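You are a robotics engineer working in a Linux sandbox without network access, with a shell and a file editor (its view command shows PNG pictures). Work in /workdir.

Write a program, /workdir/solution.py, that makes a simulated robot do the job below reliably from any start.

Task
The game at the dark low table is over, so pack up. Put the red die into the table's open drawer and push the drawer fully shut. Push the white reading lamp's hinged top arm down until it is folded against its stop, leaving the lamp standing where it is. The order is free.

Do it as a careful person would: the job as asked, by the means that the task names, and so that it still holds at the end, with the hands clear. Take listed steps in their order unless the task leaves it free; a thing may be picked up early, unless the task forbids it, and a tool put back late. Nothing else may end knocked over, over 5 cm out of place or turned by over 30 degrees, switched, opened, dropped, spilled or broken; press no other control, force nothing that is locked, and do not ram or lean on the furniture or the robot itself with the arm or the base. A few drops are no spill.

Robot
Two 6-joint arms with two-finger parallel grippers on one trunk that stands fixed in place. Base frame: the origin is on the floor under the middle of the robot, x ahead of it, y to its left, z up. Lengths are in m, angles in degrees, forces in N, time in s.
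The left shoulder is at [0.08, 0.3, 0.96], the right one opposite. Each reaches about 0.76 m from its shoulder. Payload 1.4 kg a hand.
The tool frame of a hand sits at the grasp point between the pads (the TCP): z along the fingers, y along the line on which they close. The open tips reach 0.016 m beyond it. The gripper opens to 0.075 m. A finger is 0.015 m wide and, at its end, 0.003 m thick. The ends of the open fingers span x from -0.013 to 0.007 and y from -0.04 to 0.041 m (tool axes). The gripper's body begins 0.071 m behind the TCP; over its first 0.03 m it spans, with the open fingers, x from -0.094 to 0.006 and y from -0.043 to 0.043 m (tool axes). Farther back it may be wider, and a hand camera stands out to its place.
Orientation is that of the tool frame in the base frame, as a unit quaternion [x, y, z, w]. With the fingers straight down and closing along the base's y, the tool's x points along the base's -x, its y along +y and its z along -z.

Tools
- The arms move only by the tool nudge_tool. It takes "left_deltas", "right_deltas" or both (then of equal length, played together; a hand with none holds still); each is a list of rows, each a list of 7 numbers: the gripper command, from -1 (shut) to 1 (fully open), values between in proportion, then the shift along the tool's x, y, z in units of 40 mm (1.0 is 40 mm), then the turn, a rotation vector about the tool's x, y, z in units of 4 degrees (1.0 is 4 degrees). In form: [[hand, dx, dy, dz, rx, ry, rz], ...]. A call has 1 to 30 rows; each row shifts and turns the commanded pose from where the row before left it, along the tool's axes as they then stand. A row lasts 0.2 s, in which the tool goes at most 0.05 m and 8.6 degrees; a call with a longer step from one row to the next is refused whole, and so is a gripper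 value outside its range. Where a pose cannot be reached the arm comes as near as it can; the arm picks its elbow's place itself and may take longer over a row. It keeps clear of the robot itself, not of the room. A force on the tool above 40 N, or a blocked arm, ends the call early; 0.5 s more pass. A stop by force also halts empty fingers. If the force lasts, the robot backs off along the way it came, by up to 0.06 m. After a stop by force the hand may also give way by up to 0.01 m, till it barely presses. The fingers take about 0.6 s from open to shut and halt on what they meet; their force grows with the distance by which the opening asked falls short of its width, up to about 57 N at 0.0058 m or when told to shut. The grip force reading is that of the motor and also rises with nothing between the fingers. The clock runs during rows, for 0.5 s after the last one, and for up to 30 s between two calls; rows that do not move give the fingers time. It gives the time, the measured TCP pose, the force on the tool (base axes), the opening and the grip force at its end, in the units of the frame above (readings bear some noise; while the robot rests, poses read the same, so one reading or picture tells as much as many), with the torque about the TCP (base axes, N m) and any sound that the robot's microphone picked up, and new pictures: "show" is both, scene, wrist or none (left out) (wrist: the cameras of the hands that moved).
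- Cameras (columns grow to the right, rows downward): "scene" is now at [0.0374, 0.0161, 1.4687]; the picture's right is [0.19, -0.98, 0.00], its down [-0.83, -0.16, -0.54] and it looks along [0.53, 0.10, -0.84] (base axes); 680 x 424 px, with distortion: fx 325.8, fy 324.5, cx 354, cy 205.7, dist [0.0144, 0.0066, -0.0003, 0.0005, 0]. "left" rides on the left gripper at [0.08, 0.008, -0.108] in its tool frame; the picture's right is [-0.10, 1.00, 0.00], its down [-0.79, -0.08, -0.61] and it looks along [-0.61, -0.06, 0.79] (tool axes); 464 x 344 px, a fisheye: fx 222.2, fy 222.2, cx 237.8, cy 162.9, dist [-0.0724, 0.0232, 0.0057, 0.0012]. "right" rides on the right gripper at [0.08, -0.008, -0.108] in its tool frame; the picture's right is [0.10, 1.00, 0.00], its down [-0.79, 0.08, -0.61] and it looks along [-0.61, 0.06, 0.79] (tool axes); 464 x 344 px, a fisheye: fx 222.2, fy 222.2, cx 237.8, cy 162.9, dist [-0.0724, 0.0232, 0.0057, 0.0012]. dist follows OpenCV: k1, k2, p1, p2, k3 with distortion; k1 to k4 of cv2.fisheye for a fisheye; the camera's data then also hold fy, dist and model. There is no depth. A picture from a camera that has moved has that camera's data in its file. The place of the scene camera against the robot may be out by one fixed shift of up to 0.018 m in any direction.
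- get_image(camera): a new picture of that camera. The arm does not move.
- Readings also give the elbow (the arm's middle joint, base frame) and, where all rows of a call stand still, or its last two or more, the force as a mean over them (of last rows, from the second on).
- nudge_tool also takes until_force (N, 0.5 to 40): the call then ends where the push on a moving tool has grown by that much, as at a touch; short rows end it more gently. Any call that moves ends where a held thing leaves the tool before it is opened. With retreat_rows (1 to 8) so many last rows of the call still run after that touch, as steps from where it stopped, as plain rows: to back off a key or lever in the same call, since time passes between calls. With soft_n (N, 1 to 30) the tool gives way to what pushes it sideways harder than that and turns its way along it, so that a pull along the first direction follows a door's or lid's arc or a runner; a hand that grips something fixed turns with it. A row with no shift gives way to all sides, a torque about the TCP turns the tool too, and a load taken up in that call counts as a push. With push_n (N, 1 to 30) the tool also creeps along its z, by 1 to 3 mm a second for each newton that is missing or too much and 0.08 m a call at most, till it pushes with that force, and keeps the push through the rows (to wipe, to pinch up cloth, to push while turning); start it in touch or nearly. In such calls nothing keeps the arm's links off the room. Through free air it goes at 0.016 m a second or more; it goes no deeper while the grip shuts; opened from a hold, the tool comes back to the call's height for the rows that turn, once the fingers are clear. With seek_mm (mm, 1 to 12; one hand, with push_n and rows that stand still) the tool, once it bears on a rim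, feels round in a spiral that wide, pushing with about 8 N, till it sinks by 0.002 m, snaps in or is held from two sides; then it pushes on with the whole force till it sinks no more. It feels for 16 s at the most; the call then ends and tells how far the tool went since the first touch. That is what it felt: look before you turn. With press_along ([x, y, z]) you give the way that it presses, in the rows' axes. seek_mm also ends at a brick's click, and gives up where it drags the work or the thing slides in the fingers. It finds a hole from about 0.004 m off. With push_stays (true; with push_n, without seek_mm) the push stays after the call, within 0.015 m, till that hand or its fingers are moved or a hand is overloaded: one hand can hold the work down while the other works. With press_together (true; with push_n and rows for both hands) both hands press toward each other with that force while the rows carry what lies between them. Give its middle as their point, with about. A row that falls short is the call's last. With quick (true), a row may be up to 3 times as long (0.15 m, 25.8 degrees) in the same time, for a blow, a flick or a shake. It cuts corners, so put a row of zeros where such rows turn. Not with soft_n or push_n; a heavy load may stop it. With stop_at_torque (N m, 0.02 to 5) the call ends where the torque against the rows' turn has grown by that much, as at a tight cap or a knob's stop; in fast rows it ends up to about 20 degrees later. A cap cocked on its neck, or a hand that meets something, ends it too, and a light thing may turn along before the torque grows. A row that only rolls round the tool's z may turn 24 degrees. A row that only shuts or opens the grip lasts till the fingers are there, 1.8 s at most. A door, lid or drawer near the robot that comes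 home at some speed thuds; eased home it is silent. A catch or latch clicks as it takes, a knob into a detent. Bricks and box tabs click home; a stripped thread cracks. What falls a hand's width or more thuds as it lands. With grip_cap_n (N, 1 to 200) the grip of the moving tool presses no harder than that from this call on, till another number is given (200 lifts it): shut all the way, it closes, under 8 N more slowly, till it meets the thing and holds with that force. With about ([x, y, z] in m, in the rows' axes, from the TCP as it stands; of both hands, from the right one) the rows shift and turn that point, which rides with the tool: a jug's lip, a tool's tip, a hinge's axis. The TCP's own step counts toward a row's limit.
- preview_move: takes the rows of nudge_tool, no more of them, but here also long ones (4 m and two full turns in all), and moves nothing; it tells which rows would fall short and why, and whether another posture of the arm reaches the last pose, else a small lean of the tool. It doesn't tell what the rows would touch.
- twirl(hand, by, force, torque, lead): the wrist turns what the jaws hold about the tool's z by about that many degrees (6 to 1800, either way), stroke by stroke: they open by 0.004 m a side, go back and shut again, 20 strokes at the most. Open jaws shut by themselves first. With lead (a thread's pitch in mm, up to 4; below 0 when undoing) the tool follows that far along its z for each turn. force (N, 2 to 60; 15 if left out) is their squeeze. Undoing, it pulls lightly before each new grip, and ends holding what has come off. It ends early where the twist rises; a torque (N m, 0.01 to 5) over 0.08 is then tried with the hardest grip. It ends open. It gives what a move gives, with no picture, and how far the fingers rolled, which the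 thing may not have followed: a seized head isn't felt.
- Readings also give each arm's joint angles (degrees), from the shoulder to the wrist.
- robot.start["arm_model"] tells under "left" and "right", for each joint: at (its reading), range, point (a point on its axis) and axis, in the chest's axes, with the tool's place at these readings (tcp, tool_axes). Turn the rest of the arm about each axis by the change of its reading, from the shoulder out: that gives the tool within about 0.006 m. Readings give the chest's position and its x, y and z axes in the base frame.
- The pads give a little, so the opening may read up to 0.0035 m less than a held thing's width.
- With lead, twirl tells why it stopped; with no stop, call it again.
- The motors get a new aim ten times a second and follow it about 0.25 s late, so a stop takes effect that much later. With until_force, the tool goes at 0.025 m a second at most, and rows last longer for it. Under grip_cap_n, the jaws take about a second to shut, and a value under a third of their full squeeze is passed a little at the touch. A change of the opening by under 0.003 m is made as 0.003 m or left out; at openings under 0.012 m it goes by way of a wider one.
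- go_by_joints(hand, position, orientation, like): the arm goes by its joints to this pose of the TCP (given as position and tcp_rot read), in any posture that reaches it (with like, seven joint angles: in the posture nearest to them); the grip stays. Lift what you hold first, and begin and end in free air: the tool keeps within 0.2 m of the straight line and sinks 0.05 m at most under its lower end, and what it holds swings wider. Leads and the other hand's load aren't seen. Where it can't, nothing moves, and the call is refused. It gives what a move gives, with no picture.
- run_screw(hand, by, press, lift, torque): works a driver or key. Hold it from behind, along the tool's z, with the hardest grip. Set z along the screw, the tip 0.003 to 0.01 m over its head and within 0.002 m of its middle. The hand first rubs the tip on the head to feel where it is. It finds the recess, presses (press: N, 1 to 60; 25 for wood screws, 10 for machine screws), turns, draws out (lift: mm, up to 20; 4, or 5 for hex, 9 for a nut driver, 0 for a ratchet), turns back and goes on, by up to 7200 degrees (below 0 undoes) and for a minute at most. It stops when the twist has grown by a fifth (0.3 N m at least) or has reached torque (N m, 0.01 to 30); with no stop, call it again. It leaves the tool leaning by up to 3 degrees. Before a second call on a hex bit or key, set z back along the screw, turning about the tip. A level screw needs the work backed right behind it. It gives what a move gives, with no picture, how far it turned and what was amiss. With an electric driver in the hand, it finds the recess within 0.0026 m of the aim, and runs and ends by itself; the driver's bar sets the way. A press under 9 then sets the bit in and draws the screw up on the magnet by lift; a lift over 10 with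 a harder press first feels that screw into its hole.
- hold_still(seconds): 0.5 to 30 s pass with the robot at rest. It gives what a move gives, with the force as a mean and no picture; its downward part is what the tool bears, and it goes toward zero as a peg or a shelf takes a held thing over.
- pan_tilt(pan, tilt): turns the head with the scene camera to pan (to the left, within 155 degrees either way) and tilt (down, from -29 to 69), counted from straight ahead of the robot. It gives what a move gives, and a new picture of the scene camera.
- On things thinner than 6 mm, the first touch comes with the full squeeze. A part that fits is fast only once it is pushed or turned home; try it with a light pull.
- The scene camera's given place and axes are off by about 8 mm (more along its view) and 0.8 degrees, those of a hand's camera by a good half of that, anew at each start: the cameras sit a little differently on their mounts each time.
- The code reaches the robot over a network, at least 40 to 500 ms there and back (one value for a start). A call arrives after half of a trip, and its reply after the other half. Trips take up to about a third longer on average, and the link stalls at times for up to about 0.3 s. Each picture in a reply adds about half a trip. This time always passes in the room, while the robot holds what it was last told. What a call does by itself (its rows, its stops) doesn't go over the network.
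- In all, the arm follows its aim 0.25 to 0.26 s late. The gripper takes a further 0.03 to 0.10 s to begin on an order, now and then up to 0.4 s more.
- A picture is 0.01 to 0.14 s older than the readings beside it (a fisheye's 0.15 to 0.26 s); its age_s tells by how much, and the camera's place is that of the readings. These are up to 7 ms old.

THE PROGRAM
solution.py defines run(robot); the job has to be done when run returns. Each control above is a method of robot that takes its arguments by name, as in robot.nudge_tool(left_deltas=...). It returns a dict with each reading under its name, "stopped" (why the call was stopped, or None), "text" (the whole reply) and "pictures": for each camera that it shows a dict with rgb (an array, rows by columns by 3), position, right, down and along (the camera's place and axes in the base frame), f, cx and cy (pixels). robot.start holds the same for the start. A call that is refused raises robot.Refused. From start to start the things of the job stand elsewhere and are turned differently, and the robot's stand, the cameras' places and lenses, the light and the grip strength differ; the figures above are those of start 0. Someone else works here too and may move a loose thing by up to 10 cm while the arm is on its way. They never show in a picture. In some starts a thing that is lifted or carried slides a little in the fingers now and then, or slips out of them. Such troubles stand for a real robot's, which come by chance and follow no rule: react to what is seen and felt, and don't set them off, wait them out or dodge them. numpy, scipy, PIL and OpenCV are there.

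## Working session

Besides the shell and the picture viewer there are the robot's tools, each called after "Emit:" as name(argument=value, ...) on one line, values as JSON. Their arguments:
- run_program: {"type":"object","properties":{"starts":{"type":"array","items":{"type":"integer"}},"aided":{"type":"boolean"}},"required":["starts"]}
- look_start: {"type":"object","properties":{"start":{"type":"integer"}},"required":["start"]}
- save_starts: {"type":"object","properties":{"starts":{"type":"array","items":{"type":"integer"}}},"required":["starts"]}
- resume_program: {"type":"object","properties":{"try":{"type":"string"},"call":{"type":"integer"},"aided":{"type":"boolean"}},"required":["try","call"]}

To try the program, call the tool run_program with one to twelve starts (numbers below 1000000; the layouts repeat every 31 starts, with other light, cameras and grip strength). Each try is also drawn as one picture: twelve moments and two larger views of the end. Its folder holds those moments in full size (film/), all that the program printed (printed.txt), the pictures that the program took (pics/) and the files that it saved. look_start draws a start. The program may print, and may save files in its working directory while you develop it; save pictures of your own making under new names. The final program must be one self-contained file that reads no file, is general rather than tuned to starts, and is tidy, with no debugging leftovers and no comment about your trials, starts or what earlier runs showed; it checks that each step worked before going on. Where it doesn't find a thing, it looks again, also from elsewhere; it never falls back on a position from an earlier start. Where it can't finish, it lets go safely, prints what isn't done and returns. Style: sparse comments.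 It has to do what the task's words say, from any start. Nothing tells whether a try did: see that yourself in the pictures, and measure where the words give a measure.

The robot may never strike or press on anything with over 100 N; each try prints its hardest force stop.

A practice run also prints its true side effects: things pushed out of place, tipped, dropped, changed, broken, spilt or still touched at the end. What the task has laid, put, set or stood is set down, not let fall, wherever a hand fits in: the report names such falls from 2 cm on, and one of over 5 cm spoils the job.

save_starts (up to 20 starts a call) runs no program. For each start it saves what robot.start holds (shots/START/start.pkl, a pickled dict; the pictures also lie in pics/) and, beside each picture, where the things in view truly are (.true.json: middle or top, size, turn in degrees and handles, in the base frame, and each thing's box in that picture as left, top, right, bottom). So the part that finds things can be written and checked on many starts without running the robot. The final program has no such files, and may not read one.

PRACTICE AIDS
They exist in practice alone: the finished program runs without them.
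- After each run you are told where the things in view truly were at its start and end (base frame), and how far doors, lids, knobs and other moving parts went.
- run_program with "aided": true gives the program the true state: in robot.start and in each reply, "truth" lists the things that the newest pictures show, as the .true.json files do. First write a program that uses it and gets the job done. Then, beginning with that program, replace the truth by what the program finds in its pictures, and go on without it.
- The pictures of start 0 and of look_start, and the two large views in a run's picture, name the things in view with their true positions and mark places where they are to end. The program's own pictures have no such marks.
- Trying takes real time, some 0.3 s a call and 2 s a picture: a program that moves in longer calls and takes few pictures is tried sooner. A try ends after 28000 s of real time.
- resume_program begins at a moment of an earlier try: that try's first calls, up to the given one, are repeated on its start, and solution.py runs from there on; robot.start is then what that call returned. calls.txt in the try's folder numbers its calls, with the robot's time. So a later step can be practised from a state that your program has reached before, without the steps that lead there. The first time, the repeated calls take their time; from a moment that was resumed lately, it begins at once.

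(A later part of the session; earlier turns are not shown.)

Emit:
run_program(starts=[14,22,8], aided=true)

```text
start 14: the program ran to its end; ended at 273 s after 183 calls; force stops 0; side effects: none; picture: runs/027_start14/film.png
truly, at the start (base frame, m): dice middle [0.687, -0.092, 0.763], turned -17.0 degrees; inside of the low table drawer top [0.621, -0.199, 0.673], turned -135.0 degrees; low table drawer middle [0.598, -0.176, 0.683], slid to 0.12 (shut 0.0, open 0.22); reading lamp head middle [0.578, -0.298, 1.047], turned to -0.0 degrees (shut -86.0, open 0.0); reading lamp key middle [0.617, -0.291, 0.776], slid to -0.0 (shut 0.0, open 0.001); reading lamp middle [0.62, -0.34, 0.905], turned -135.0 degrees; coaster middle [0.628, -0.122, 0.676], turned -135.0 degrees
truly, at the end (base frame, m): low table drawer middle [0.682, -0.261, 0.683], slid to 0.0 (shut 0.0, open 0.22); reading lamp head middle [0.634, -0.355, 0.962], turned to -86.0 degrees (shut -86.0, open 0.0)
truly, parts that move: low table drawer slides from 0 (shut) to 220 (open) mm: 120 at the start, -0 to 121.5 on the way, 0 at the end; reading lamp head turns from -86 (shut) to 0 (open) degrees: -0 at the start, -86 to -0 on the way, -86 at the end; reading lamp key slides from 0 (shut) to 1 (open) mm: -0 at the start, -0 to -0 on the way, -0 at the end
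table [584, -174] out 120 ('err', [15, -8, 0], 'yaw -0.5', 120) home False
see ang 0.5 turn -0.6 at [186, -97, 0] | true 0.0 0.0 [184, -100] griperr [17, -4, -2]
sight ang 0.4 turn -0.3 at [186, -97, 0] | true 0.0 0.0 [184, -100] griperr [-1, 0, -1]
 pushed to 60.7 hinge 1.37 lag 39
see ang 59.8 turn 2.0 at [186, -98, 0] | true 59.2 2.0 [186, -101] griperr [-2, -1, -1]
 pushed to 90.8 hinge 1.34 lag 81
see ang 85.6 turn 1.5 at [185, -99, 0] | true 86.0 2.0 [184, -101] griperr [-4, -3, 0]
 pushed to 90.8 hinge 1.08 lag 85
see ang 85.5 turn 1.5 at [186, -98, 0] | true 86.0 2.0 [184, -101] griperr [-4, -3, 0]
die [35, 128, 763] ('err', [3, 1, 0]) 
table [569, -153] out 125 ('err', [-10, -4, 0], 'yaw -0.5', 120) home False
die [38, 132, 761] ('err', [-1, 4, -2]) ('tcp', [-4, -3, 70])
die [41, 130, 762] ('err', [1, 3, -1]) ('tcp', [-4, 2, 32])
die [44, 131, 761] ('err', [5, 4, -2]) ('tcp', [-2, 2, 7])
 grip right 21
die [-59, -40, 681] ('err', [-8, 0, 0]) 
table [569, -153] out 122 ('err', [-10, -4, 0], 'yaw -0.5', 122) home False
table [569, -153] out 0 ('err', [-10, -5, 0], 'yaw -0.5', 0) home True
see ang 85.5 turn 1.5 at [186, -99, 0] | true 86.0 2.0 [185, -101] griperr [-11, -3, 0]
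Done.

start 22: the program crashed; ended at 245 s after 164 calls; force stops 0; side effects: none; picture: runs/027_start22/film.png
truly, at the start (base frame, m): dice middle [0.619, -0.047, 0.763], turned -79.0 degrees; low table drawer middle [0.6, -0.18, 0.683], slid to 0.12 (shut 0.0, open 0.22); reading lamp head middle [0.722, -0.2, 1.047], turned to -0.0 degrees (shut -86.0, open 0.0); coaster middle [0.546, -0.15, 0.676], turned -45.0 degrees; reading lamp key middle [0.716, -0.16, 0.776], slid to -0.0 (shut 0.0, open 0.001); cushion middle [0.543, 0.417, 0.564]; reading lamp middle [0.764, -0.158, 0.905], turned -45.0 degrees
truly, at the end (base frame, m): dice middle [0.619, -0.047, 0.763], turned -79.0 degrees; inside of the low table drawer top [0.624, -0.157, 0.673], turned -45.0 degrees; low table drawer middle [0.6, -0.18, 0.683], slid to 0.12 (shut 0.0, open 0.22); reading lamp head middle [0.77, -0.15, 0.962], turned to -85.8 degrees (shut -86.0, open 0.0)
truly, parts that move: low table drawer slides from 0 (shut) to 220 (open) mm: 120 at the start, 120 to 120 on the way, 120 at the end; reading lamp head turns from -86 (shut) to 0 (open) degrees: -0 at the start, -86 to -0 on the way, -85.8 at the end; reading lamp key slides from 0 (shut) to 1 (open) mm: -0 at the start, -0 to -0 on the way, -0 at the end
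ow the measured one [('fold_lamp', 988), ('turn_head', 1013), ('move', 226), ('follow', 221)]
see ang 83.4 turn -2.1 at [180, -101, 0] | true 82.6 -4.0 [181, -97] griperr [3, -2, 0]
 pushed to 90.5 hinge 1.24 lag 81
see ang 86.7 turn -2.2 at [179, -103, 0] | true 85.1 -2.4 [181, -98] griperr [5, -2, 0]
Interrupted: stopped in row 2 (right hand): the arm was blocked; the commanded pose is now the measured one [('fold_lamp', 988), ('turn_head', 1013), ('move', 226), ('follow', 221)]
see ang 86.6 turn -2.5 at [178, -103, 0] | true 85.4 -2.8 [180, -99] griperr [3, -1, 0]
Interrupted: stopped in row 2 (right hand): the arm was blocked; the commanded pose is now the measured one [('fold_lamp', 988), ('turn_head', 1013), ('move', 226), ('follow', 221)]
see ang 87.0 turn -5.5 at [172, -104, 0] | true 85.0 -5.3 [175, -98] griperr [5, -3, 0]
Interrupted: stopped in row 2 (right hand): the arm was blocked; the commanded pose is now the measured one [('fold_lamp', 988), ('turn_head', 1013), ('move', 226), ('follow', 221)]
see ang 87.5 turn -5.7 at [172, -104, 0] | true 85.8 -5.3 [174, -99] griperr [5, -2, 0]
die [135, 80, 763] ('err', [2, 2, 0]) 
Traceback (most recent call last):
  File "solution.py", line 1205, in run
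    def run(robot): _run(_R(robot))
                    ~~~~^^^^^^^^^^^
  File "solution.py", line 1145, in run
    inside = job.keep_at(job.put_die, job.die_inside, 7)
  File "solution.py", line 1131, in keep_at
    step()
    ~~~~^^
  File "solution.py", line 1033, in put_die
    side = self.free_side()
  File "solution.py", line 757, in free_side
    return -1 if (from_above(self.head_view(), CORK, self.seen, xs, ys, DRAWER_FLOOR) * ys).sum() > 0 else 1
                  ~~~~~~~~~~^^^^^^^^^^^^^^^^^^^^^^^^^^^^^^^^^^^^^^^^^^^^^^^^^^^^^^^^^
  File "solution.py", line 602, in from_above
    return view.sample(likeness(view, *colour), pixels) * view.within(pixels)
           ~~~~~~~~~~~^^^^^^^^^^^^^^^^^^^^^^^^^^^^^^^^^
  File "solution.py", line 466, in sample
    return cv2.remap(image, np.float32(pixels), None, cv2.INTER_LINEAR)
           ~~~~~~~~~^^^^^^^^^^^^^^^^^^^^^^^^^^^^^^^^^^^^^^^^^^^^^^^^^^^
cv2.error: OpenCV(4.12.0) /io/opencv/modules/imgproc/src/imgwarp.cpp:1703: error: (-215:Assertion failed) !_map1.empty() in function 'remap'

start 8: the program ran to its end; ended at 253 s after 182 calls; force stops 0; side effects: none; picture: runs/027_start8/film.png
truly, at the start (base frame, m): dice middle [0.585, -0.058, 0.763], turned -155.0 degrees; low table drawer middle [0.497, -0.152, 0.683], slid to 0.12 (shut 0.0, open 0.22); reading lamp head middle [0.569, -0.252, 1.047], turned to -0.0 degrees (shut -86.0, open 0.0); reading lamp key middle [0.592, -0.219, 0.776], slid to -0.0 (shut 0.0, open 0.001); coaster middle [0.48, -0.092, 0.676], turned -90.0 degrees; reading lamp middle [0.628, -0.252, 0.905], turned -90.0 degrees
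truly, at the end (base frame, m): low table drawer middle [0.617, -0.152, 0.683], slid to 0.0 (shut 0.0, open 0.22); reading lamp head middle [0.648, -0.251, 0.962], turned to -85.9 degrees (shut -86.0, open 0.0)
truly, parts that move: low table drawer slides from 0 (shut) to 220 (open) mm: 120 at the start, -0 to 120 on the way, 0 at the end; reading lamp head turns from -86 (shut) to 0 (open) degrees: -0 at the start, -86 to -0 on the way, -85.9 at the end; reading lamp key slides from 0 (shut) to 1 (open) mm: -0 at the start, -0 to -0 on the way, -0 at the end
table [475, -137] out 121 ('err', [5, 15, 0], 'yaw 0.4', 120) home False
see ang -0.3 turn 0.0 at [184, -101, 0] | true 0.0 0.0 [185, -100] griperr [4, 14, 1]
sight ang -0.4 turn 0.0 at [184, -101, -6] | true 0.0 0.0 [185, -100] griperr [0, 0, -5]
 pushed to 61.2 hinge 1.88 lag 65
see ang 62.0 turn -0.3 at [183, -101, 0] | true 60.3 -0.6 [184, -100] griperr [4, 0, -2]
 pushed to 90.4 hinge 1.57 lag 77
see ang 86.4 turn -0.4 at [183, -101, 0] | true 86.0 -1.1 [184, -100] griperr [1, 1, 0]
 pushed to 90.6 hinge 1.19 lag 88
see ang 86.3 turn -0.5 at [183, -101, 0] | true 85.9 -1.1 [184, -100] griperr [1, 1, 0]
die [120, 92, 763] ('err', [5, 0, 0]) 
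table [473, -156] out 121 ('err', [3, -4, 0], 'yaw 0.4', 120) home False
die [112, 95, 760] ('err', [-1, -2, -3]) ('tcp', [10, -3, 74])
die [114, 94, 761] ('err', [1, -2, -2]) ('tcp', [-1, 1, 29])
die [116, 94, 760] ('err', [3, -3, -3]) ('tcp', [3, 3, 3])
 grip right 15
die [-15, -44, 681] ('err', [2, -7, 0]) 
table [473, -156] out 118 ('err', [2, -4, 0], 'yaw 0.4', 116) home False
table [473, -156] out 0 ('err', [3, -4, 0], 'yaw 0.4', 0) home True
see ang 86.3 turn -0.4 at [183, -101, 0] | true 85.9 -1.1 [184, -100] griperr [3, -3, 0]
Done.
```

```bash
cd /workdir/dev; ls; cat mk.sh; wc -l p1.py p2a.py p2b.py p3.py p4.py hooks.py
```

```text
P.json
aid1.py
aid2.py
aid3.py
aid4.py
aid5.py
aid6.py
aid7.py
aid8.py
aidbase.py
aideyes.py
arm0.py
c1.py
data.py
ds.py
e1.py
f1.py
f2.py
f3.py
f4.py
f5.py
first.pkl
g1.py
g10.py
g11.py
g12.py
g13.py
g14.py
g15.py
g16.py
g2.py
g3.py
g4.py
g5.py
g6.py
g7.py
g8.py
g9.py
hooks.py
lib0.py
mk.sh
mont.py
p1.py
p2a.py
p2a_old.py
p2b.py
p3.py
p4.py
p4_aided.py
peek.py
plan.py
shapes.py
show.py
t1.py
t10.py
t2.py
t3.py
t4.py
t5.py
t6.py
t7.py
t8.py
t9.py
v1.py
v2.py
vis.py
x1.py
#!/bin/bash
cd /workdir/dev; cat p1.py p2a.py p2b.py p3.py p4.py $1 > ../solution.py; python3 -c "import ast;ast.parse(open('/workdir/solution.py').read())"; wc ../solution.py
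  349 p1.py
  204 p2a.py
  204 p2b.py
  148 p3.py
  245 p4.py
   55 hooks.py
 1205 total
```

```bash
cd /workdir/dev; cat p1.py p2a.py
```

```text
"""Pack up the low table: fold the lamp, put the die into the drawer, shut the drawer."""
from collections import defaultdict
from contextlib import suppress

import cv2
import numpy as np
from numpy import radians
from scipy.sparse.csgraph import dijkstra
from scipy.spatial import ConvexHull
from scipy.spatial.transform import Rotation

UP = np.array([0.0, 0.0, 1.0])


class Trouble(Exception):
    pass


def turn_z(angle):
    return Rotation.from_euler("z", angle).as_matrix()


def grid(*ranges):
    return np.stack(np.meshgrid(*ranges, indexing="ij"), -1).reshape(-1, len(ranges))


def cheapest(options):
    options = [option for option in options if np.isfinite(option[0])]
    if not options:
        raise Trouble("no arm reaches it")
    return min(options, key=lambda option: option[0])[1:]


class Box:
    def __init__(self, low, high, origin=np.zeros(3), axes=np.eye(3)):
        self.half = (np.array(high) - low) / 2
        self.centre = origin + axes @ (low + self.half)
        self.axes = axes

    def distance(self, points):
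        d = abs((points - self.centre) @ self.axes) - self.half
        return np.linalg.norm(np.maximum(d, 0), axis=-1) + np.minimum(d.max(-1), 0)


# ---- The robot. A posture is (swing, upper arm's elevation, elbow, wrist pitch, wrist yaw, roll).

SIDE = {"left": 1, "right": -1}
UPPER, FORE, WRIST = 0.264, 0.2523, 0.0738
WRIST_TO_TCP = np.array([0.0433, 0.0, 0.1667])
LOWEST = radians([-140, -22, 6, -69, -80, -112])
HIGHEST = radians([140, 170, 155, 96, 80, 112])
STIFFNESS = np.array([80.0, 80.0, 80.0, 10.0, 10.0, 10.0])
MOST_LAG = 0.089
OPENING = 0.075
TIP = np.array([0.0, 0.0, 0.014])
CAMERA = np.array([0.08, 0.0, -0.108])
TRUNK = [Box([-.2, -.41, 0], [.16, .41, .895]), Box([-.2, -.12, 0], [.1, .12, 1.55])]


def tool_axes(heading, tilt, roll=0.0):
    """Fingers leaning by tilt from straight down toward heading."""
    angles = np.stack(np.broadcast_arrays(heading, np.pi - tilt, roll), -1)
    return Rotation.from_euler("ZYZ", angles).as_matrix()


def forward(hand, q):
    """TCP, tool axes and the points (shoulder, elbow, wrist, hand's root) of postures q."""
    swing, up, bend, pitch, yaw, roll = np.atleast_2d(q).T[..., None]
    out = np.hstack([np.cos(swing), np.sin(swing), 0 * swing])
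    left = np.cross(UP, out)

    def ray(angle):
        return out * np.cos(angle) + UP * np.sin(angle)

    shoulder = [0.06, 0.3 * SIDE[hand], 0.96] + 0.02 * out
    elbow = shoulder + UPPER * ray(up)
    wrist = elbow + FORE * ray(up - bend)
    ahead = ray(up - bend - pitch)
    root = wrist + WRIST * ahead
    z = ahead * np.cos(yaw) + left * np.sin(yaw)
    under = np.cross(left, ahead)
    x = under * np.cos(roll) + np.cross(z, under) * np.sin(roll)
    axes = np.stack([x, np.cross(z, x), z], -1)
    return root + axes @ WRIST_TO_TCP, axes, (shoulder, elbow, wrist, root)


def inverse(hand, tcp, axes):
    """Postures for tool poses; the elbow is straight where they are out of reach."""
    root = np.atleast_2d(tcp - axes @ WRIST_TO_TCP - [0.06, 0.3 * SIDE[hand], 0.96])
    axes = np.broadcast_to(axes, (len(root), 3, 3))
    swing = np.arctan2(root[:, 1], root[:, 0])
    out = np.c_[np.cos(swing), np.sin(swing), 0 * swing]
    left = np.cross(UP, out)
    z = axes[:, :, 2]
    slope = np.arctan2((z * out).sum(1), -z[:, 2]) - np.pi / 2
    a = np.hypot(root[:, 0], root[:, 1]) - 0.02 - WRIST * np.cos(slope)
    b = root[:, 2] - WRIST * np.sin(slope)
    cosine = (a * a + b * b - UPPER ** 2 - FORE ** 2) / (2 * UPPER * FORE)
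    bend = np.arccos(np.clip(cosine, -1, 1))
    up = np.arctan2(b, a) + np.arctan2(FORE * np.sin(bend), UPPER + FORE * np.cos(bend))
    under = out * np.sin(slope)[:, None] - UP * np.cos(slope)[:, None]
    roll = np.arctan2(-(axes[:, :, 1] * under).sum(1), (axes[:, :, 0] * under).sum(1))
    return np.c_[swing, up, bend, up - bend - slope, np.arcsin(np.clip((z * left).sum(1), -1, 1)), roll]


def joint_room(q):
    return np.minimum(q - LOWEST, HIGHEST - q).min(-1)


def give(hand, q, force):
    """How far the soft joints yield in postures q when the fingers push with force."""
    q = np.atleast_2d(q)
    moved = forward(hand, (q[:, None] + 1e-5 * np.eye(6)).reshape(-1, 6))[0].reshape(-1, 6, 3)
    return (moved - forward(hand, q)[0][:, None]) / 1e-5 @ force / STIFFNESS


def loaded(hand, tcp, axes, force):
    """The pose to command so that the soft arm rests at this pose while its fingers push with force."""
    q = inverse(hand, tcp, axes)
    tcps, axes, _ = forward(hand, np.clip(q + give(hand, q, force), LOWEST, HIGHEST))
    return tcps[0], axes[0]


def hand_balls(gap):
    """Balls (x, y, z, radius in the tool frame) that fill the hand, the fingers' ends first."""
    finger = [(0, .002, .012, .004), (-.004, .003, -.002, .008), (-.003, .007, -.02, .01), (-.018, .004, -.022, .01),
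              (-.006, .016, -.04, .012), (-.032, .012, -.042, .014), (-.006, .027, -.058, .013),
              (-.045, .025, -.058, .016), (-.08, .028, -.066, .013)]
    balls = [(x, s * (y + gap / 2), z, r) for x, y, z, r in finger for s in (1, -1)]
    balls += [(x, y, -.086, .018) for x in (-.008, -.044, -.08) for y in (-.03, 0, .03)]
    balls += [(-.043, 0, -.12, .032), (-.082, 0, -.118, .02), (.087, 0, -.119, .022), (.05, 0, -.125, .01),
              (.015, 0, -.13, .012)]
    return np.array(balls)


def clearance(hand, q, gap, boxes, first=0):
    """Least distance of each posture from the boxes, leaving out the balls before first."""
    tcp, axes, (shoulder, elbow, wrist, root) = forward(hand, q)
    balls = hand_balls(gap)[first:]
    links = [root, wrist] + [wrist + s * (elbow - wrist) for s in (.2, .4, .6, .8, 1)] + [(elbow + shoulder) / 2]
    centres = np.concatenate([tcp[:, None] + balls[:, :3] @ axes.transpose(0, 2, 1), np.stack(links, 1)], 1)
    radii = np.r_[balls[:, 3], .05, .05, .04, .04, .04, .045, .055, .04]
    return np.min([(b.distance(centres) - radii).min(1) for b in boxes], 0)


def workable(hand, q, gap, room=0.12):
    return (joint_room(q) > room) & (clearance(hand, q, gap, TRUNK) > 0.008)


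def between(a, b, step):
    return np.linspace(a, b, int(abs(b - a).max() / step) + 2)


def route(hand, start, goal, gap, boxes, margin):
    """Postures from start to goal that keep margin from the boxes (less near the ends if these are closer)."""
    ends = np.minimum(clearance(hand, [start, goal], gap, boxes) - 0.003, margin)
    trunk = min(clearance(hand, [start, goal], gap, TRUNK).min() - 0.003, 0.01)
    tips = forward(hand, [start, goal])[0]

    def free(q):
        near = np.linalg.norm(forward(hand, q)[0][:, None] - tips, axis=-1)
        need = np.minimum((ends + 0.15 * near).min(1), margin)
        return (clearance(hand, q, gap, boxes) > need) & (clearance(hand, q, gap, TRUNK) > trunk)

    rng = np.random.default_rng(0)
    for count in (0, 150, 500):
        nodes = start + rng.uniform(-.1, 1.1, (count, 1)) * (goal - start)
        nodes = nodes + rng.normal([0, .25, 0, 0, 0, 0], [.3, .35, .35, .35, .2, .15], (count, 6))
        nodes = np.clip(nodes, LOWEST + .1, HIGHEST - .1)
        nodes = np.vstack([start, goal, nodes[free(nodes)] if count else nodes])
        cost = np.linalg.norm((nodes[:, None] - nodes) * [1, 1, .7, .5, .4, .3], axis=-1) + 0.1
        passed = set()
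        for _ in range(600):
            total, before = dijkstra(cost, indices=0, return_predecessors=True)
            if np.isinf(total[1]):
                break
            way = [1]
            while way[0] != 0:
                way.insert(0, before[way[0]])
            for a, b in zip(way, way[1:]):
                if (a, b) not in passed and not free(between(nodes[a], nodes[b], .03)).all():
                    cost[a, b] = cost[b, a] = 0
                    break
                passed.add((a, b))
            else:
                return np.vstack([between(nodes[a], nodes[b], .08)[1:] for a, b in zip(way, way[1:])])
    raise Trouble("no free way for the arm")


class Arm:
    def __init__(self, robot, name):
        self.robot, self.name, self.gap = robot, name, OPENING
        self.read(robot.start)
        self.aim = self.tcp, self.axes

    def read(self, reply):
        self.tcp = np.array(reply[self.name + "_position"])
        self.axes = Rotation.from_quat(reply[self.name + "_tcp_rot"]).as_matrix()
        self.width = reply[self.name + "_finger_gap"]
        self.force = np.array(reply[self.name + "_force"])
        self.joints = list(reply[self.name + "_joint angles"])

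    def posture(self):
        return inverse(self.name, *self.aim)[0]

    def follow(self, tcps, axes, step=0.035, **options):
        rows, (place, frame) = [], self.aim
        for tcp, next_frame in zip(tcps, axes):
            turn = Rotation.from_matrix(frame.T @ next_frame).as_rotvec()
            n = int(max(np.linalg.norm(tcp - place) / step, np.linalg.norm(turn) / min(4 * step, 0.14))) + 1
            for _ in range(n):
                shift = frame.T @ (tcp - place) / n
                rows.append(np.r_[2 * self.gap / OPENING - 1, shift / 0.04, np.degrees(turn / n) / 4].tolist())
                frame = frame @ Rotation.from_rotvec(turn / n).as_matrix()
            place = tcp
        for i in range(0, len(rows), 30):
            reply = self.robot.nudge_tool(**{self.name + "_deltas": rows[i:i + 30]}, **options)
            self.read(reply)
            if reply["stopped"] or "out of reach" in reply["text"]:
                self.aim = self.tcp, self.axes
                raise Trouble(reply["stopped"] or "out of the arm's reach")
        self.aim = place, Rotation.from_matrix(frame).as_matrix()

    def move(self, tcp, axes=None, step=0.02):
        q = inverse(self.name, tcp, self.aim[1] if axes is None else axes)
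        self.follow(*forward(self.name, np.clip(q, LOWEST, HIGHEST))[:2], step)

    def correct(self, tcp, axes, step=0.01):
        """Shift the command by what the measured pose lacks."""
        turn = Rotation.from_matrix(axes @ self.axes.T).as_rotvec()
        self.move(self.aim[0] + tcp - self.tcp, Rotation.from_rotvec(0.5 * turn).as_matrix() @ self.aim[1], step)

    def settle(self, tcp, axes, within=0.002):
        for _ in range(5):
            if np.linalg.norm(tcp - self.tcp) < within:
                break
            self.correct(tcp, axes)

    def sink(self, tcp, axes, spare=0.02):
        """Lower the tool until it rests on something within spare of tcp, then ease the push."""
        short, slack = 0.0, 0.035
        while short < slack:
            before = self.tcp[2]
            if before < tcp[2] - spare:
                raise Trouble("nothing to rest on")
            step = np.clip(before - tcp[2] - 0.008, 0.006, 0.02)
            self.correct(np.r_[(self.tcp if short else tcp)[:2], before - step], axes)
            short += step - (before - self.tcp[2])
            if before - self.tcp[2] > 0.5 * step:
                short, slack = 0.0, 0.01 if self.tcp[2] < tcp[2] + spare else 0.035
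        self.move(self.aim[0] + (short - 0.002) * UP)
        if self.tcp[2] > tcp[2] + spare:
            raise Trouble("something is in the way")

    def grip(self, gap, force=200):
        self.gap = gap
        for _ in range(2):
            self.follow([self.aim[0]], [self.aim[1]], grip_cap_n=force)

    def travel(self, goal, boxes, margin=0.045):
        goal = np.clip(goal, LOWEST, HIGHEST)
        self.follow(*forward(self.name, route(self.name, self.posture(), goal, self.gap, boxes, margin))[:2])

    def rest_posture(self):
        swing = radians(55) * SIDE[self.name]
        place = np.array([.06, .3 * SIDE[self.name], .98]) + turn_z(swing)[:, 0] * .24
        return inverse(self.name, place, tool_axes(swing, 0))[0]

    def stow(self):
        """Draw the hand in toward the shoulder, then swing it out of the view."""
        swing = self.posture()[0]
        self.move(np.array([.06, .3 * SIDE[self.name], .93]) + turn_z(swing)[:, 0] * .2, tool_axes(swing, 0), .03)
        self.follow(*forward(self.name, between(self.posture(), self.rest_posture(), .12)[1:])[:2])
        self.restate()

    def restate(self):
        """Give the commanded pose outright, so that the rows that follow start from a known one."""
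        tcp, axes = self.aim
        self.read(self.robot.go_by_joints(hand=self.name, position=tcp.tolist(), like=self.joints,
                                          orientation=Rotation.from_matrix(axes).as_quat().tolist()))

    def picture(self):
        self.read(self.robot.hold_still(seconds=0.5))
        return self.robot.get_image(camera=self.name)["pictures"][self.name]


# ---- The things. The table's frame has its origin under the middle of the top's front edge and x into the table.

TOP, DRAWER_FLOOR, DRAWER_FACE, DIE = 0.755, 0.673, 0.02, 0.016
PIVOT, FOLDED = 1.047, radians(86)


class Table:
    def __init__(self, x, y, yaw, out):
        self.origin, self.yaw, self.out = np.array([x, y, 0.0]), yaw, out

    @property
    def axes(self):
        return turn_z(self.yaw)

    def world(self, points):
        return self.origin + points @ self.axes.T

    def local(self, points):
        return (points - self.origin) @ self.axes

    def boxes(self):
        """The table, and the bed with its cushions and rails around it."""
        spans = [([-.003, -.235, .73], [.76, .235, TOP]), ([.025, -.22, .5], [.74, .22, .73]),
                 ([-.25, -2, 0], [1, 2, .54]), ([-.2, .25, 0], [1, 2, .67]), ([-.2, -2, 0], [1, -.25, .67]),
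                 ([-.22, -2, 0], [1, -.42, .8])]
        return [Box(low, high, self.origin, self.axes) for low, high in spans]

    def drawer_boxes(self):
        spans = [([0, -.185, .66], [.013, .185, .72]), ([0, -.145, .66], [.28, -.13, .715]),
                 ([0, .13, .66], [.28, .145, .715]), ([-.03, .15, .68], [0, .17, .705]),
                 ([-.03, -.17, .68], [0, -.15, .705])]
        face = self.world(np.array([DRAWER_FACE - self.out, 0, 0]))
        return [Box(low, high, face, self.axes) for low, high in spans]


class Lamp:
    """Stands in the table's frame; its own x runs from the level head's end to the hinge."""

    def __init__(self, table, scene):
        self.table, self.place = table, np.array([scene["lamp_x"], scene["lamp_y"], PIVOT])
        self.turn, self.angle = scene["lamp_turn"], scene["angle"]

    @property
    def pivot(self):
        return self.table.world(self.place)

    @property
    def yaw(self):
        return self.table.yaw + self.turn

    def on_head(self, radius, angle):
        return self.pivot - radius * turn_z(self.yaw) @ [np.cos(angle), 0, np.sin(angle)]

    def angle_of(self, point):
        x, _, z = (self.pivot - point) @ turn_z(self.yaw)
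        return np.arctan2(z, x)

    def boxes(self):
        axes = turn_z(self.yaw)
        head = axes @ Rotation.from_euler("y", -self.angle).as_matrix()
        return [Box([-.2, -.019, -.007], [.01, .019, .007], self.pivot, head),
                Box([.005, -.015, -.29], [.025, .015, .01], self.pivot, axes),
                Box([-.092, -.06, -.292], [.038, .06, -.27], self.pivot, axes)]


# ---- Fitting the outlines of solids to a picture

def motion(shift=(0, 0, 0), turn=(0, 0, 0)):
    matrix = np.eye(4)
    matrix[:3, :3], matrix[:3, 3] = cv2.Rodrigues(np.array(turn, float))[0], shift
    return matrix


def moved(matrix, points):
    return points @ matrix[:3, :3].T + matrix[:3, 3]


def rounded(low, high, radius=0.0, bevel=0.0):
    """Points on a box whose upright edges are rounded by radius and whose other edges by bevel."""
    low, high = np.array(low), np.array(high)
    around, up = grid(np.linspace(0, np.pi / 2, 5), np.linspace(0, np.pi / 2, 3)).T
    wide = radius - bevel + bevel * np.cos(up)
    corner = np.c_[wide * np.cos(around), wide * np.sin(around), bevel * np.sin(up)]
    corner += (high - low) / 2 - [radius, radius, bevel]
    return (low + high) / 2 + (grid([-1, 1], [-1, 1], [-1, 1])[:, None] * corner).reshape(-1, 3)


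class Solid:
    """A convex part of a thing. tint is how its colour differs from what lies behind it, if that is known."""

    def __init__(self, frame, corners, layer, tint=(0, 0, 0)):
        self.frame, self.layer, self.tint = frame, layer, np.array(tint, float)
        hull = ConvexHull(corners)
        self.planes = hull.equations
        self.faces = np.c_[np.arange(len(hull.simplices)).repeat(3), hull.neighbors.ravel()]
        ends = corners[hull.simplices[:, [[1, 2], [2, 0], [0, 1]]]]
        normals = np.cross(ends[:, 0, 1] - ends[:, 0, 0], ends[:, 1, 1] - ends[:, 1, 0])
        backward = (normals * self.planes[:, :3]).sum(1) < 0
        ends[backward] = ends[backward, :, ::-1]
        self.ends = ends.reshape(-1, 2, 3)

    def outline(self, eye, step):
        """Points of the outline, about step radians apart as seen from eye, and its direction there."""
        facing = self.planes @ np.r_[eye, 1] > 0
        ends = self.ends[facing[self.faces[:, 0]] & ~facing[self.faces[:, 1]]]
        ways = np.repeat(ends[:, 1] - ends[:, 0], 60, 0) / 60
        points = np.repeat(ends[:, 0], 60, 0) + ways * np.tile(np.arange(60) + 0.5, len(ends))[:, None]
        seen = np.linalg.norm(np.cross(ways, points - eye), axis=1) / ((points - eye) ** 2).sum(1)
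        taken = np.diff(np.cumsum(seen) // step, prepend=0) > 0
        return points[taken], ways[taken] / np.linalg.norm(ways[taken], axis=1, keepdims=True)

    def hides(self, eye, points, depth):
        height = self.planes @ np.r_[eye, 1] - 0.0005
        fall = (eye - points) @ self.planes[:, :3].T
        crossing = height / np.where(fall == 0, 1e-12, fall)
        return np.where(fall >= 0, crossing, 0).max(1) < np.where(fall < 0, crossing, depth).min(1)


def hidden(frames, points, screens, depth=np.inf):
    """Which sight lines to these points in the camera's frame meet a solid within depth times their length."""
    covered = np.zeros(len(points), bool)
    for solid in screens:
        back = np.linalg.inv(frames[solid.frame])
        covered |= solid.hides(back[:3, 3], moved(back, points), depth)
    return covered


class View:
    """A picture. A scene is a dict of the things' places and of how the camera is off from its readings."""

    def __init__(self, picture, arm=None):
        self.picture, self.rgb, self.slopes = picture, np.float32(picture["rgb"]), {}
        camera = motion(picture["position"])
        camera[:3, :3] = np.transpose([picture["right"], picture["down"], picture["along"]])
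        self.to_camera = np.linalg.inv(camera)
        self.hand, self.gap = motion(arm.tcp if arm else picture["position"]), arm and arm.width
        if arm:
            self.hand[:3, :3] = arm.axes

    def frames(self, scene):
        """Each thing's frame in the camera's."""
        s = defaultdict(float, scene)
        mount = motion([s["mount_x"], s["mount_y"], s["mount_z"]]) @ self.to_camera
        centre = self.hand[:3, 3]
        base = mount @ motion(centre, [s["sway_x"], s["sway_y"], s["sway_z"]]) @ motion(-centre)
        table = base @ motion([s["x"], s["y"], s["z"]], s["yaw"] * UP)
        lamp = table @ motion([s["lamp_x"], s["lamp_y"], 0], s["lamp_turn"] * UP)
        gap = self.gap or 0
        return {"base": base, "table": table, "lamp": lamp, "hand": mount @ self.hand,
                "drawer": table @ motion([DRAWER_FACE - s["out"], 0, 0]),
                "head": lamp @ motion(PIVOT * UP, [0, -s["angle"], 0]),
                "die": table @ motion([s["die_x"], s["die_y"], s["die_z"]], s["die_turn"] * UP),
                "finger": mount @ self.hand @ motion([0, gap / 2, 0]),
                "other finger": mount @ self.hand @ motion([0, -gap / 2, 0])}

    def pixels(self, points):
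        """Pixels of points in the camera's frame; those behind it land outside the picture."""
        p, k = self.picture, self.picture["dist"]
        x, y, z = np.moveaxis(points, -1, 0)
        if p["model"] == "fisheye":
            off = np.hypot(x, y) + 1e-12
            t = np.minimum(np.arctan2(off, z), 1.6)
            scale = t * np.polyval([*k[::-1], 1], t * t) / off
            x, y = x * scale, y * scale
        else:
            x, y = np.array([x, y]) / np.maximum(z, 1e-3)
            rr = np.minimum(x * x + y * y, 4)
            scale = np.polyval([k[4], k[1], k[0], 1], rr)
            x, y = (x * scale + 2 * k[2] * x * y + k[3] * (rr + 2 * x * x),
                    y * scale + k[2] * (rr + 2 * y * y) + 2 * k[3] * x * y)
        return np.stack([p["f"] * x + p["cx"], p["fy"] * y + p["cy"]], -1)

    def within(self, pixels):
        inside = ((pixels > 3) & (pixels < np.array(self.rgb.shape[1::-1]) - 4)).all(-1)
        if self.picture["model"] == "fisheye":
            inside &= np.linalg.norm(pixels - [self.picture["cx"], self.picture["cy"]], axis=-1) < 195
        return inside

    def sample(self, image, pixels):
        return cv2.remap(image, np.float32(pixels), None, cv2.INTER_LINEAR)

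    def edginess(self, blur, pixels, normals, tints):
        """From 0 to 1, how well the picture's edges at pixels (tries by points) suit the outline."""
        if blur not in self.slopes:
            soft = cv2.GaussianBlur(self.rgb, (0, 0), blur)
            slopes = np.gradient(soft, axis=(1, 0))
            steepest = cv2.dilate(np.linalg.norm(slopes, axis=(0, 3)), np.ones((2 * round(2 * blur) + 1,) * 2))
            scale = cv2.GaussianBlur(steepest + (0.04 * soft.mean(2) + 1.5) / blur, (0, 0), blur)
            self.slopes[blur] = [np.float32(slope / scale[..., None]) for slope in slopes]
        inward = -sum(self.sample(self.slopes[blur][i], pixels) * normals[:, i, None] for i in (0, 1))
        return np.where(tints.any(1), np.maximum((inward * tints).sum(-1), 0), np.linalg.norm(inward, axis=-1))

    def outline(self, scene, solids, screens, step):
        """The visible outline: its points by solid, its outward normals in the picture, and the tints."""
        frames = self.frames(scene)
        parts, normals, tints = [], [], []
        for solid in solids:
            points, ways = solid.outline(np.linalg.inv(frames[solid.frame])[:3, 3], step / self.picture["f"])
            seen = moved(frames[solid.frame], points)
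            pixels = self.pixels(seen)
            others = [other for other in solids + screens if other is not solid and other.layer >= solid.layer]
            keep = self.within(pixels) & ~hidden(frames, seen, others)
            along = (self.pixels(moved(frames[solid.frame], points + 1e-4 * ways)) - pixels)[keep]
            parts.append((solid.frame, points[keep]))
            normals.append(along[:, ::-1] * [-1, 1] / np.linalg.norm(along, axis=1, keepdims=True))
            tints.append(np.tile(solid.tint, (keep.sum(), 1)))
        return parts, np.vstack(normals), np.vstack(tints)

    def trace(self, scene, parts):
        frames = self.frames(scene)
        return self.pixels(np.vstack([moved(frames[name], points) for name, points in parts]))

    def linear(self, scene, spread, parts):
        """The outline's pixels, and how they move as each unknown changes by its spread."""
        pixels = self.trace(scene, parts)
        changed = [self.trace({**scene, key: scene.get(key, 0) + 0.01 * size}, parts) for key, size in spread.items()]
        return pixels, (np.array(changed) - pixels) / 0.01

    def match(self, scene, solids, screens=(), blur=1.0):
        """How well the outline lies on edges, from 0 to 1."""
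        parts, normals, tints = self.outline(scene, solids, list(screens), 3)
        if len(normals) < 4:
            return 0.0
        return self.edginess(blur, self.trace(scene, parts)[None], normals, tints).mean()

    def fit(self, scene, spread, solids, screens=(), step=4, blurs=(8, 5, 3, 0)):
        """The likeliest scene, where spread tells by how much each unknown may differ from the given one."""
        def scene_at(state):
            return {**scene, **{key: scene.get(key, 0) + x * spread[key] for key, x in zip(spread, state)}}

        def prepare(state):
            parts, normals, tints = self.outline(scene_at(state), solids, list(screens), step)
            if len(normals) < 6:
                raise Trouble("it is not in view")
            return *self.linear(scene_at(state), spread, parts), normals, tints

        def search(blur):
            state, reach = np.zeros(len(spread)), 100
            while blur:
                pixels, rates, normals, tints = prepare(state)
                across = (rates * normals).sum(-1) / reach
                scatter = np.linalg.inv(0.7 * np.eye(len(state)) + across @ across.T / len(normals))
                crowd = np.vstack([state, rng.multivariate_normal(state, scatter, 1500)])
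                for _ in range(7):
                    edges = self.edginess(blur, pixels + np.tensordot(crowd - state, rates, 1), normals, tints)
                    best = crowd[np.argsort(0.4 * (crowd ** 2).sum(1) - edges.sum(1))[:50]]
                    crowd = np.vstack([best, rng.choice(best, 300) + 0.6 * np.subtract(*rng.choice(best, (2, 300)))])
                state, reach, blur = best[0], 0.7 * blur, blur // 1.5
            return state

        def polish(state):
            for blur in (1.0, 1.0):
                pixels, rates, normals, tints = prepare(state)
                across, start = (rates * normals).sum(-1), state
                offsets = np.linspace(-2, 2, 17)[:, None] * blur
                for _ in range(6):
                    now = (state - start) @ across
                    edges = self.edginess(blur, pixels + (now + offsets)[..., None] * normals, normals, tints)
                    pull = edges ** 4 * np.exp(-0.3 * (offsets / blur) ** 2) + 1e-9
                    miss = (pull * offsets).sum(0) / pull.sum(0)
                    weight = pull.max(0) ** 0.5 / (0.5 * blur ** 2 + miss ** 2)
                    normal = (across * weight) @ across.T + np.eye(len(state))
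                    state = state + np.linalg.solve(normal, (across * weight) @ miss - state)
            return 0.4 * state @ state - edges[8].sum(), scene_at(state)

        rng = np.random.default_rng(0)
        return cheapest([polish(search(blur)) for blur in blurs])[0]
```

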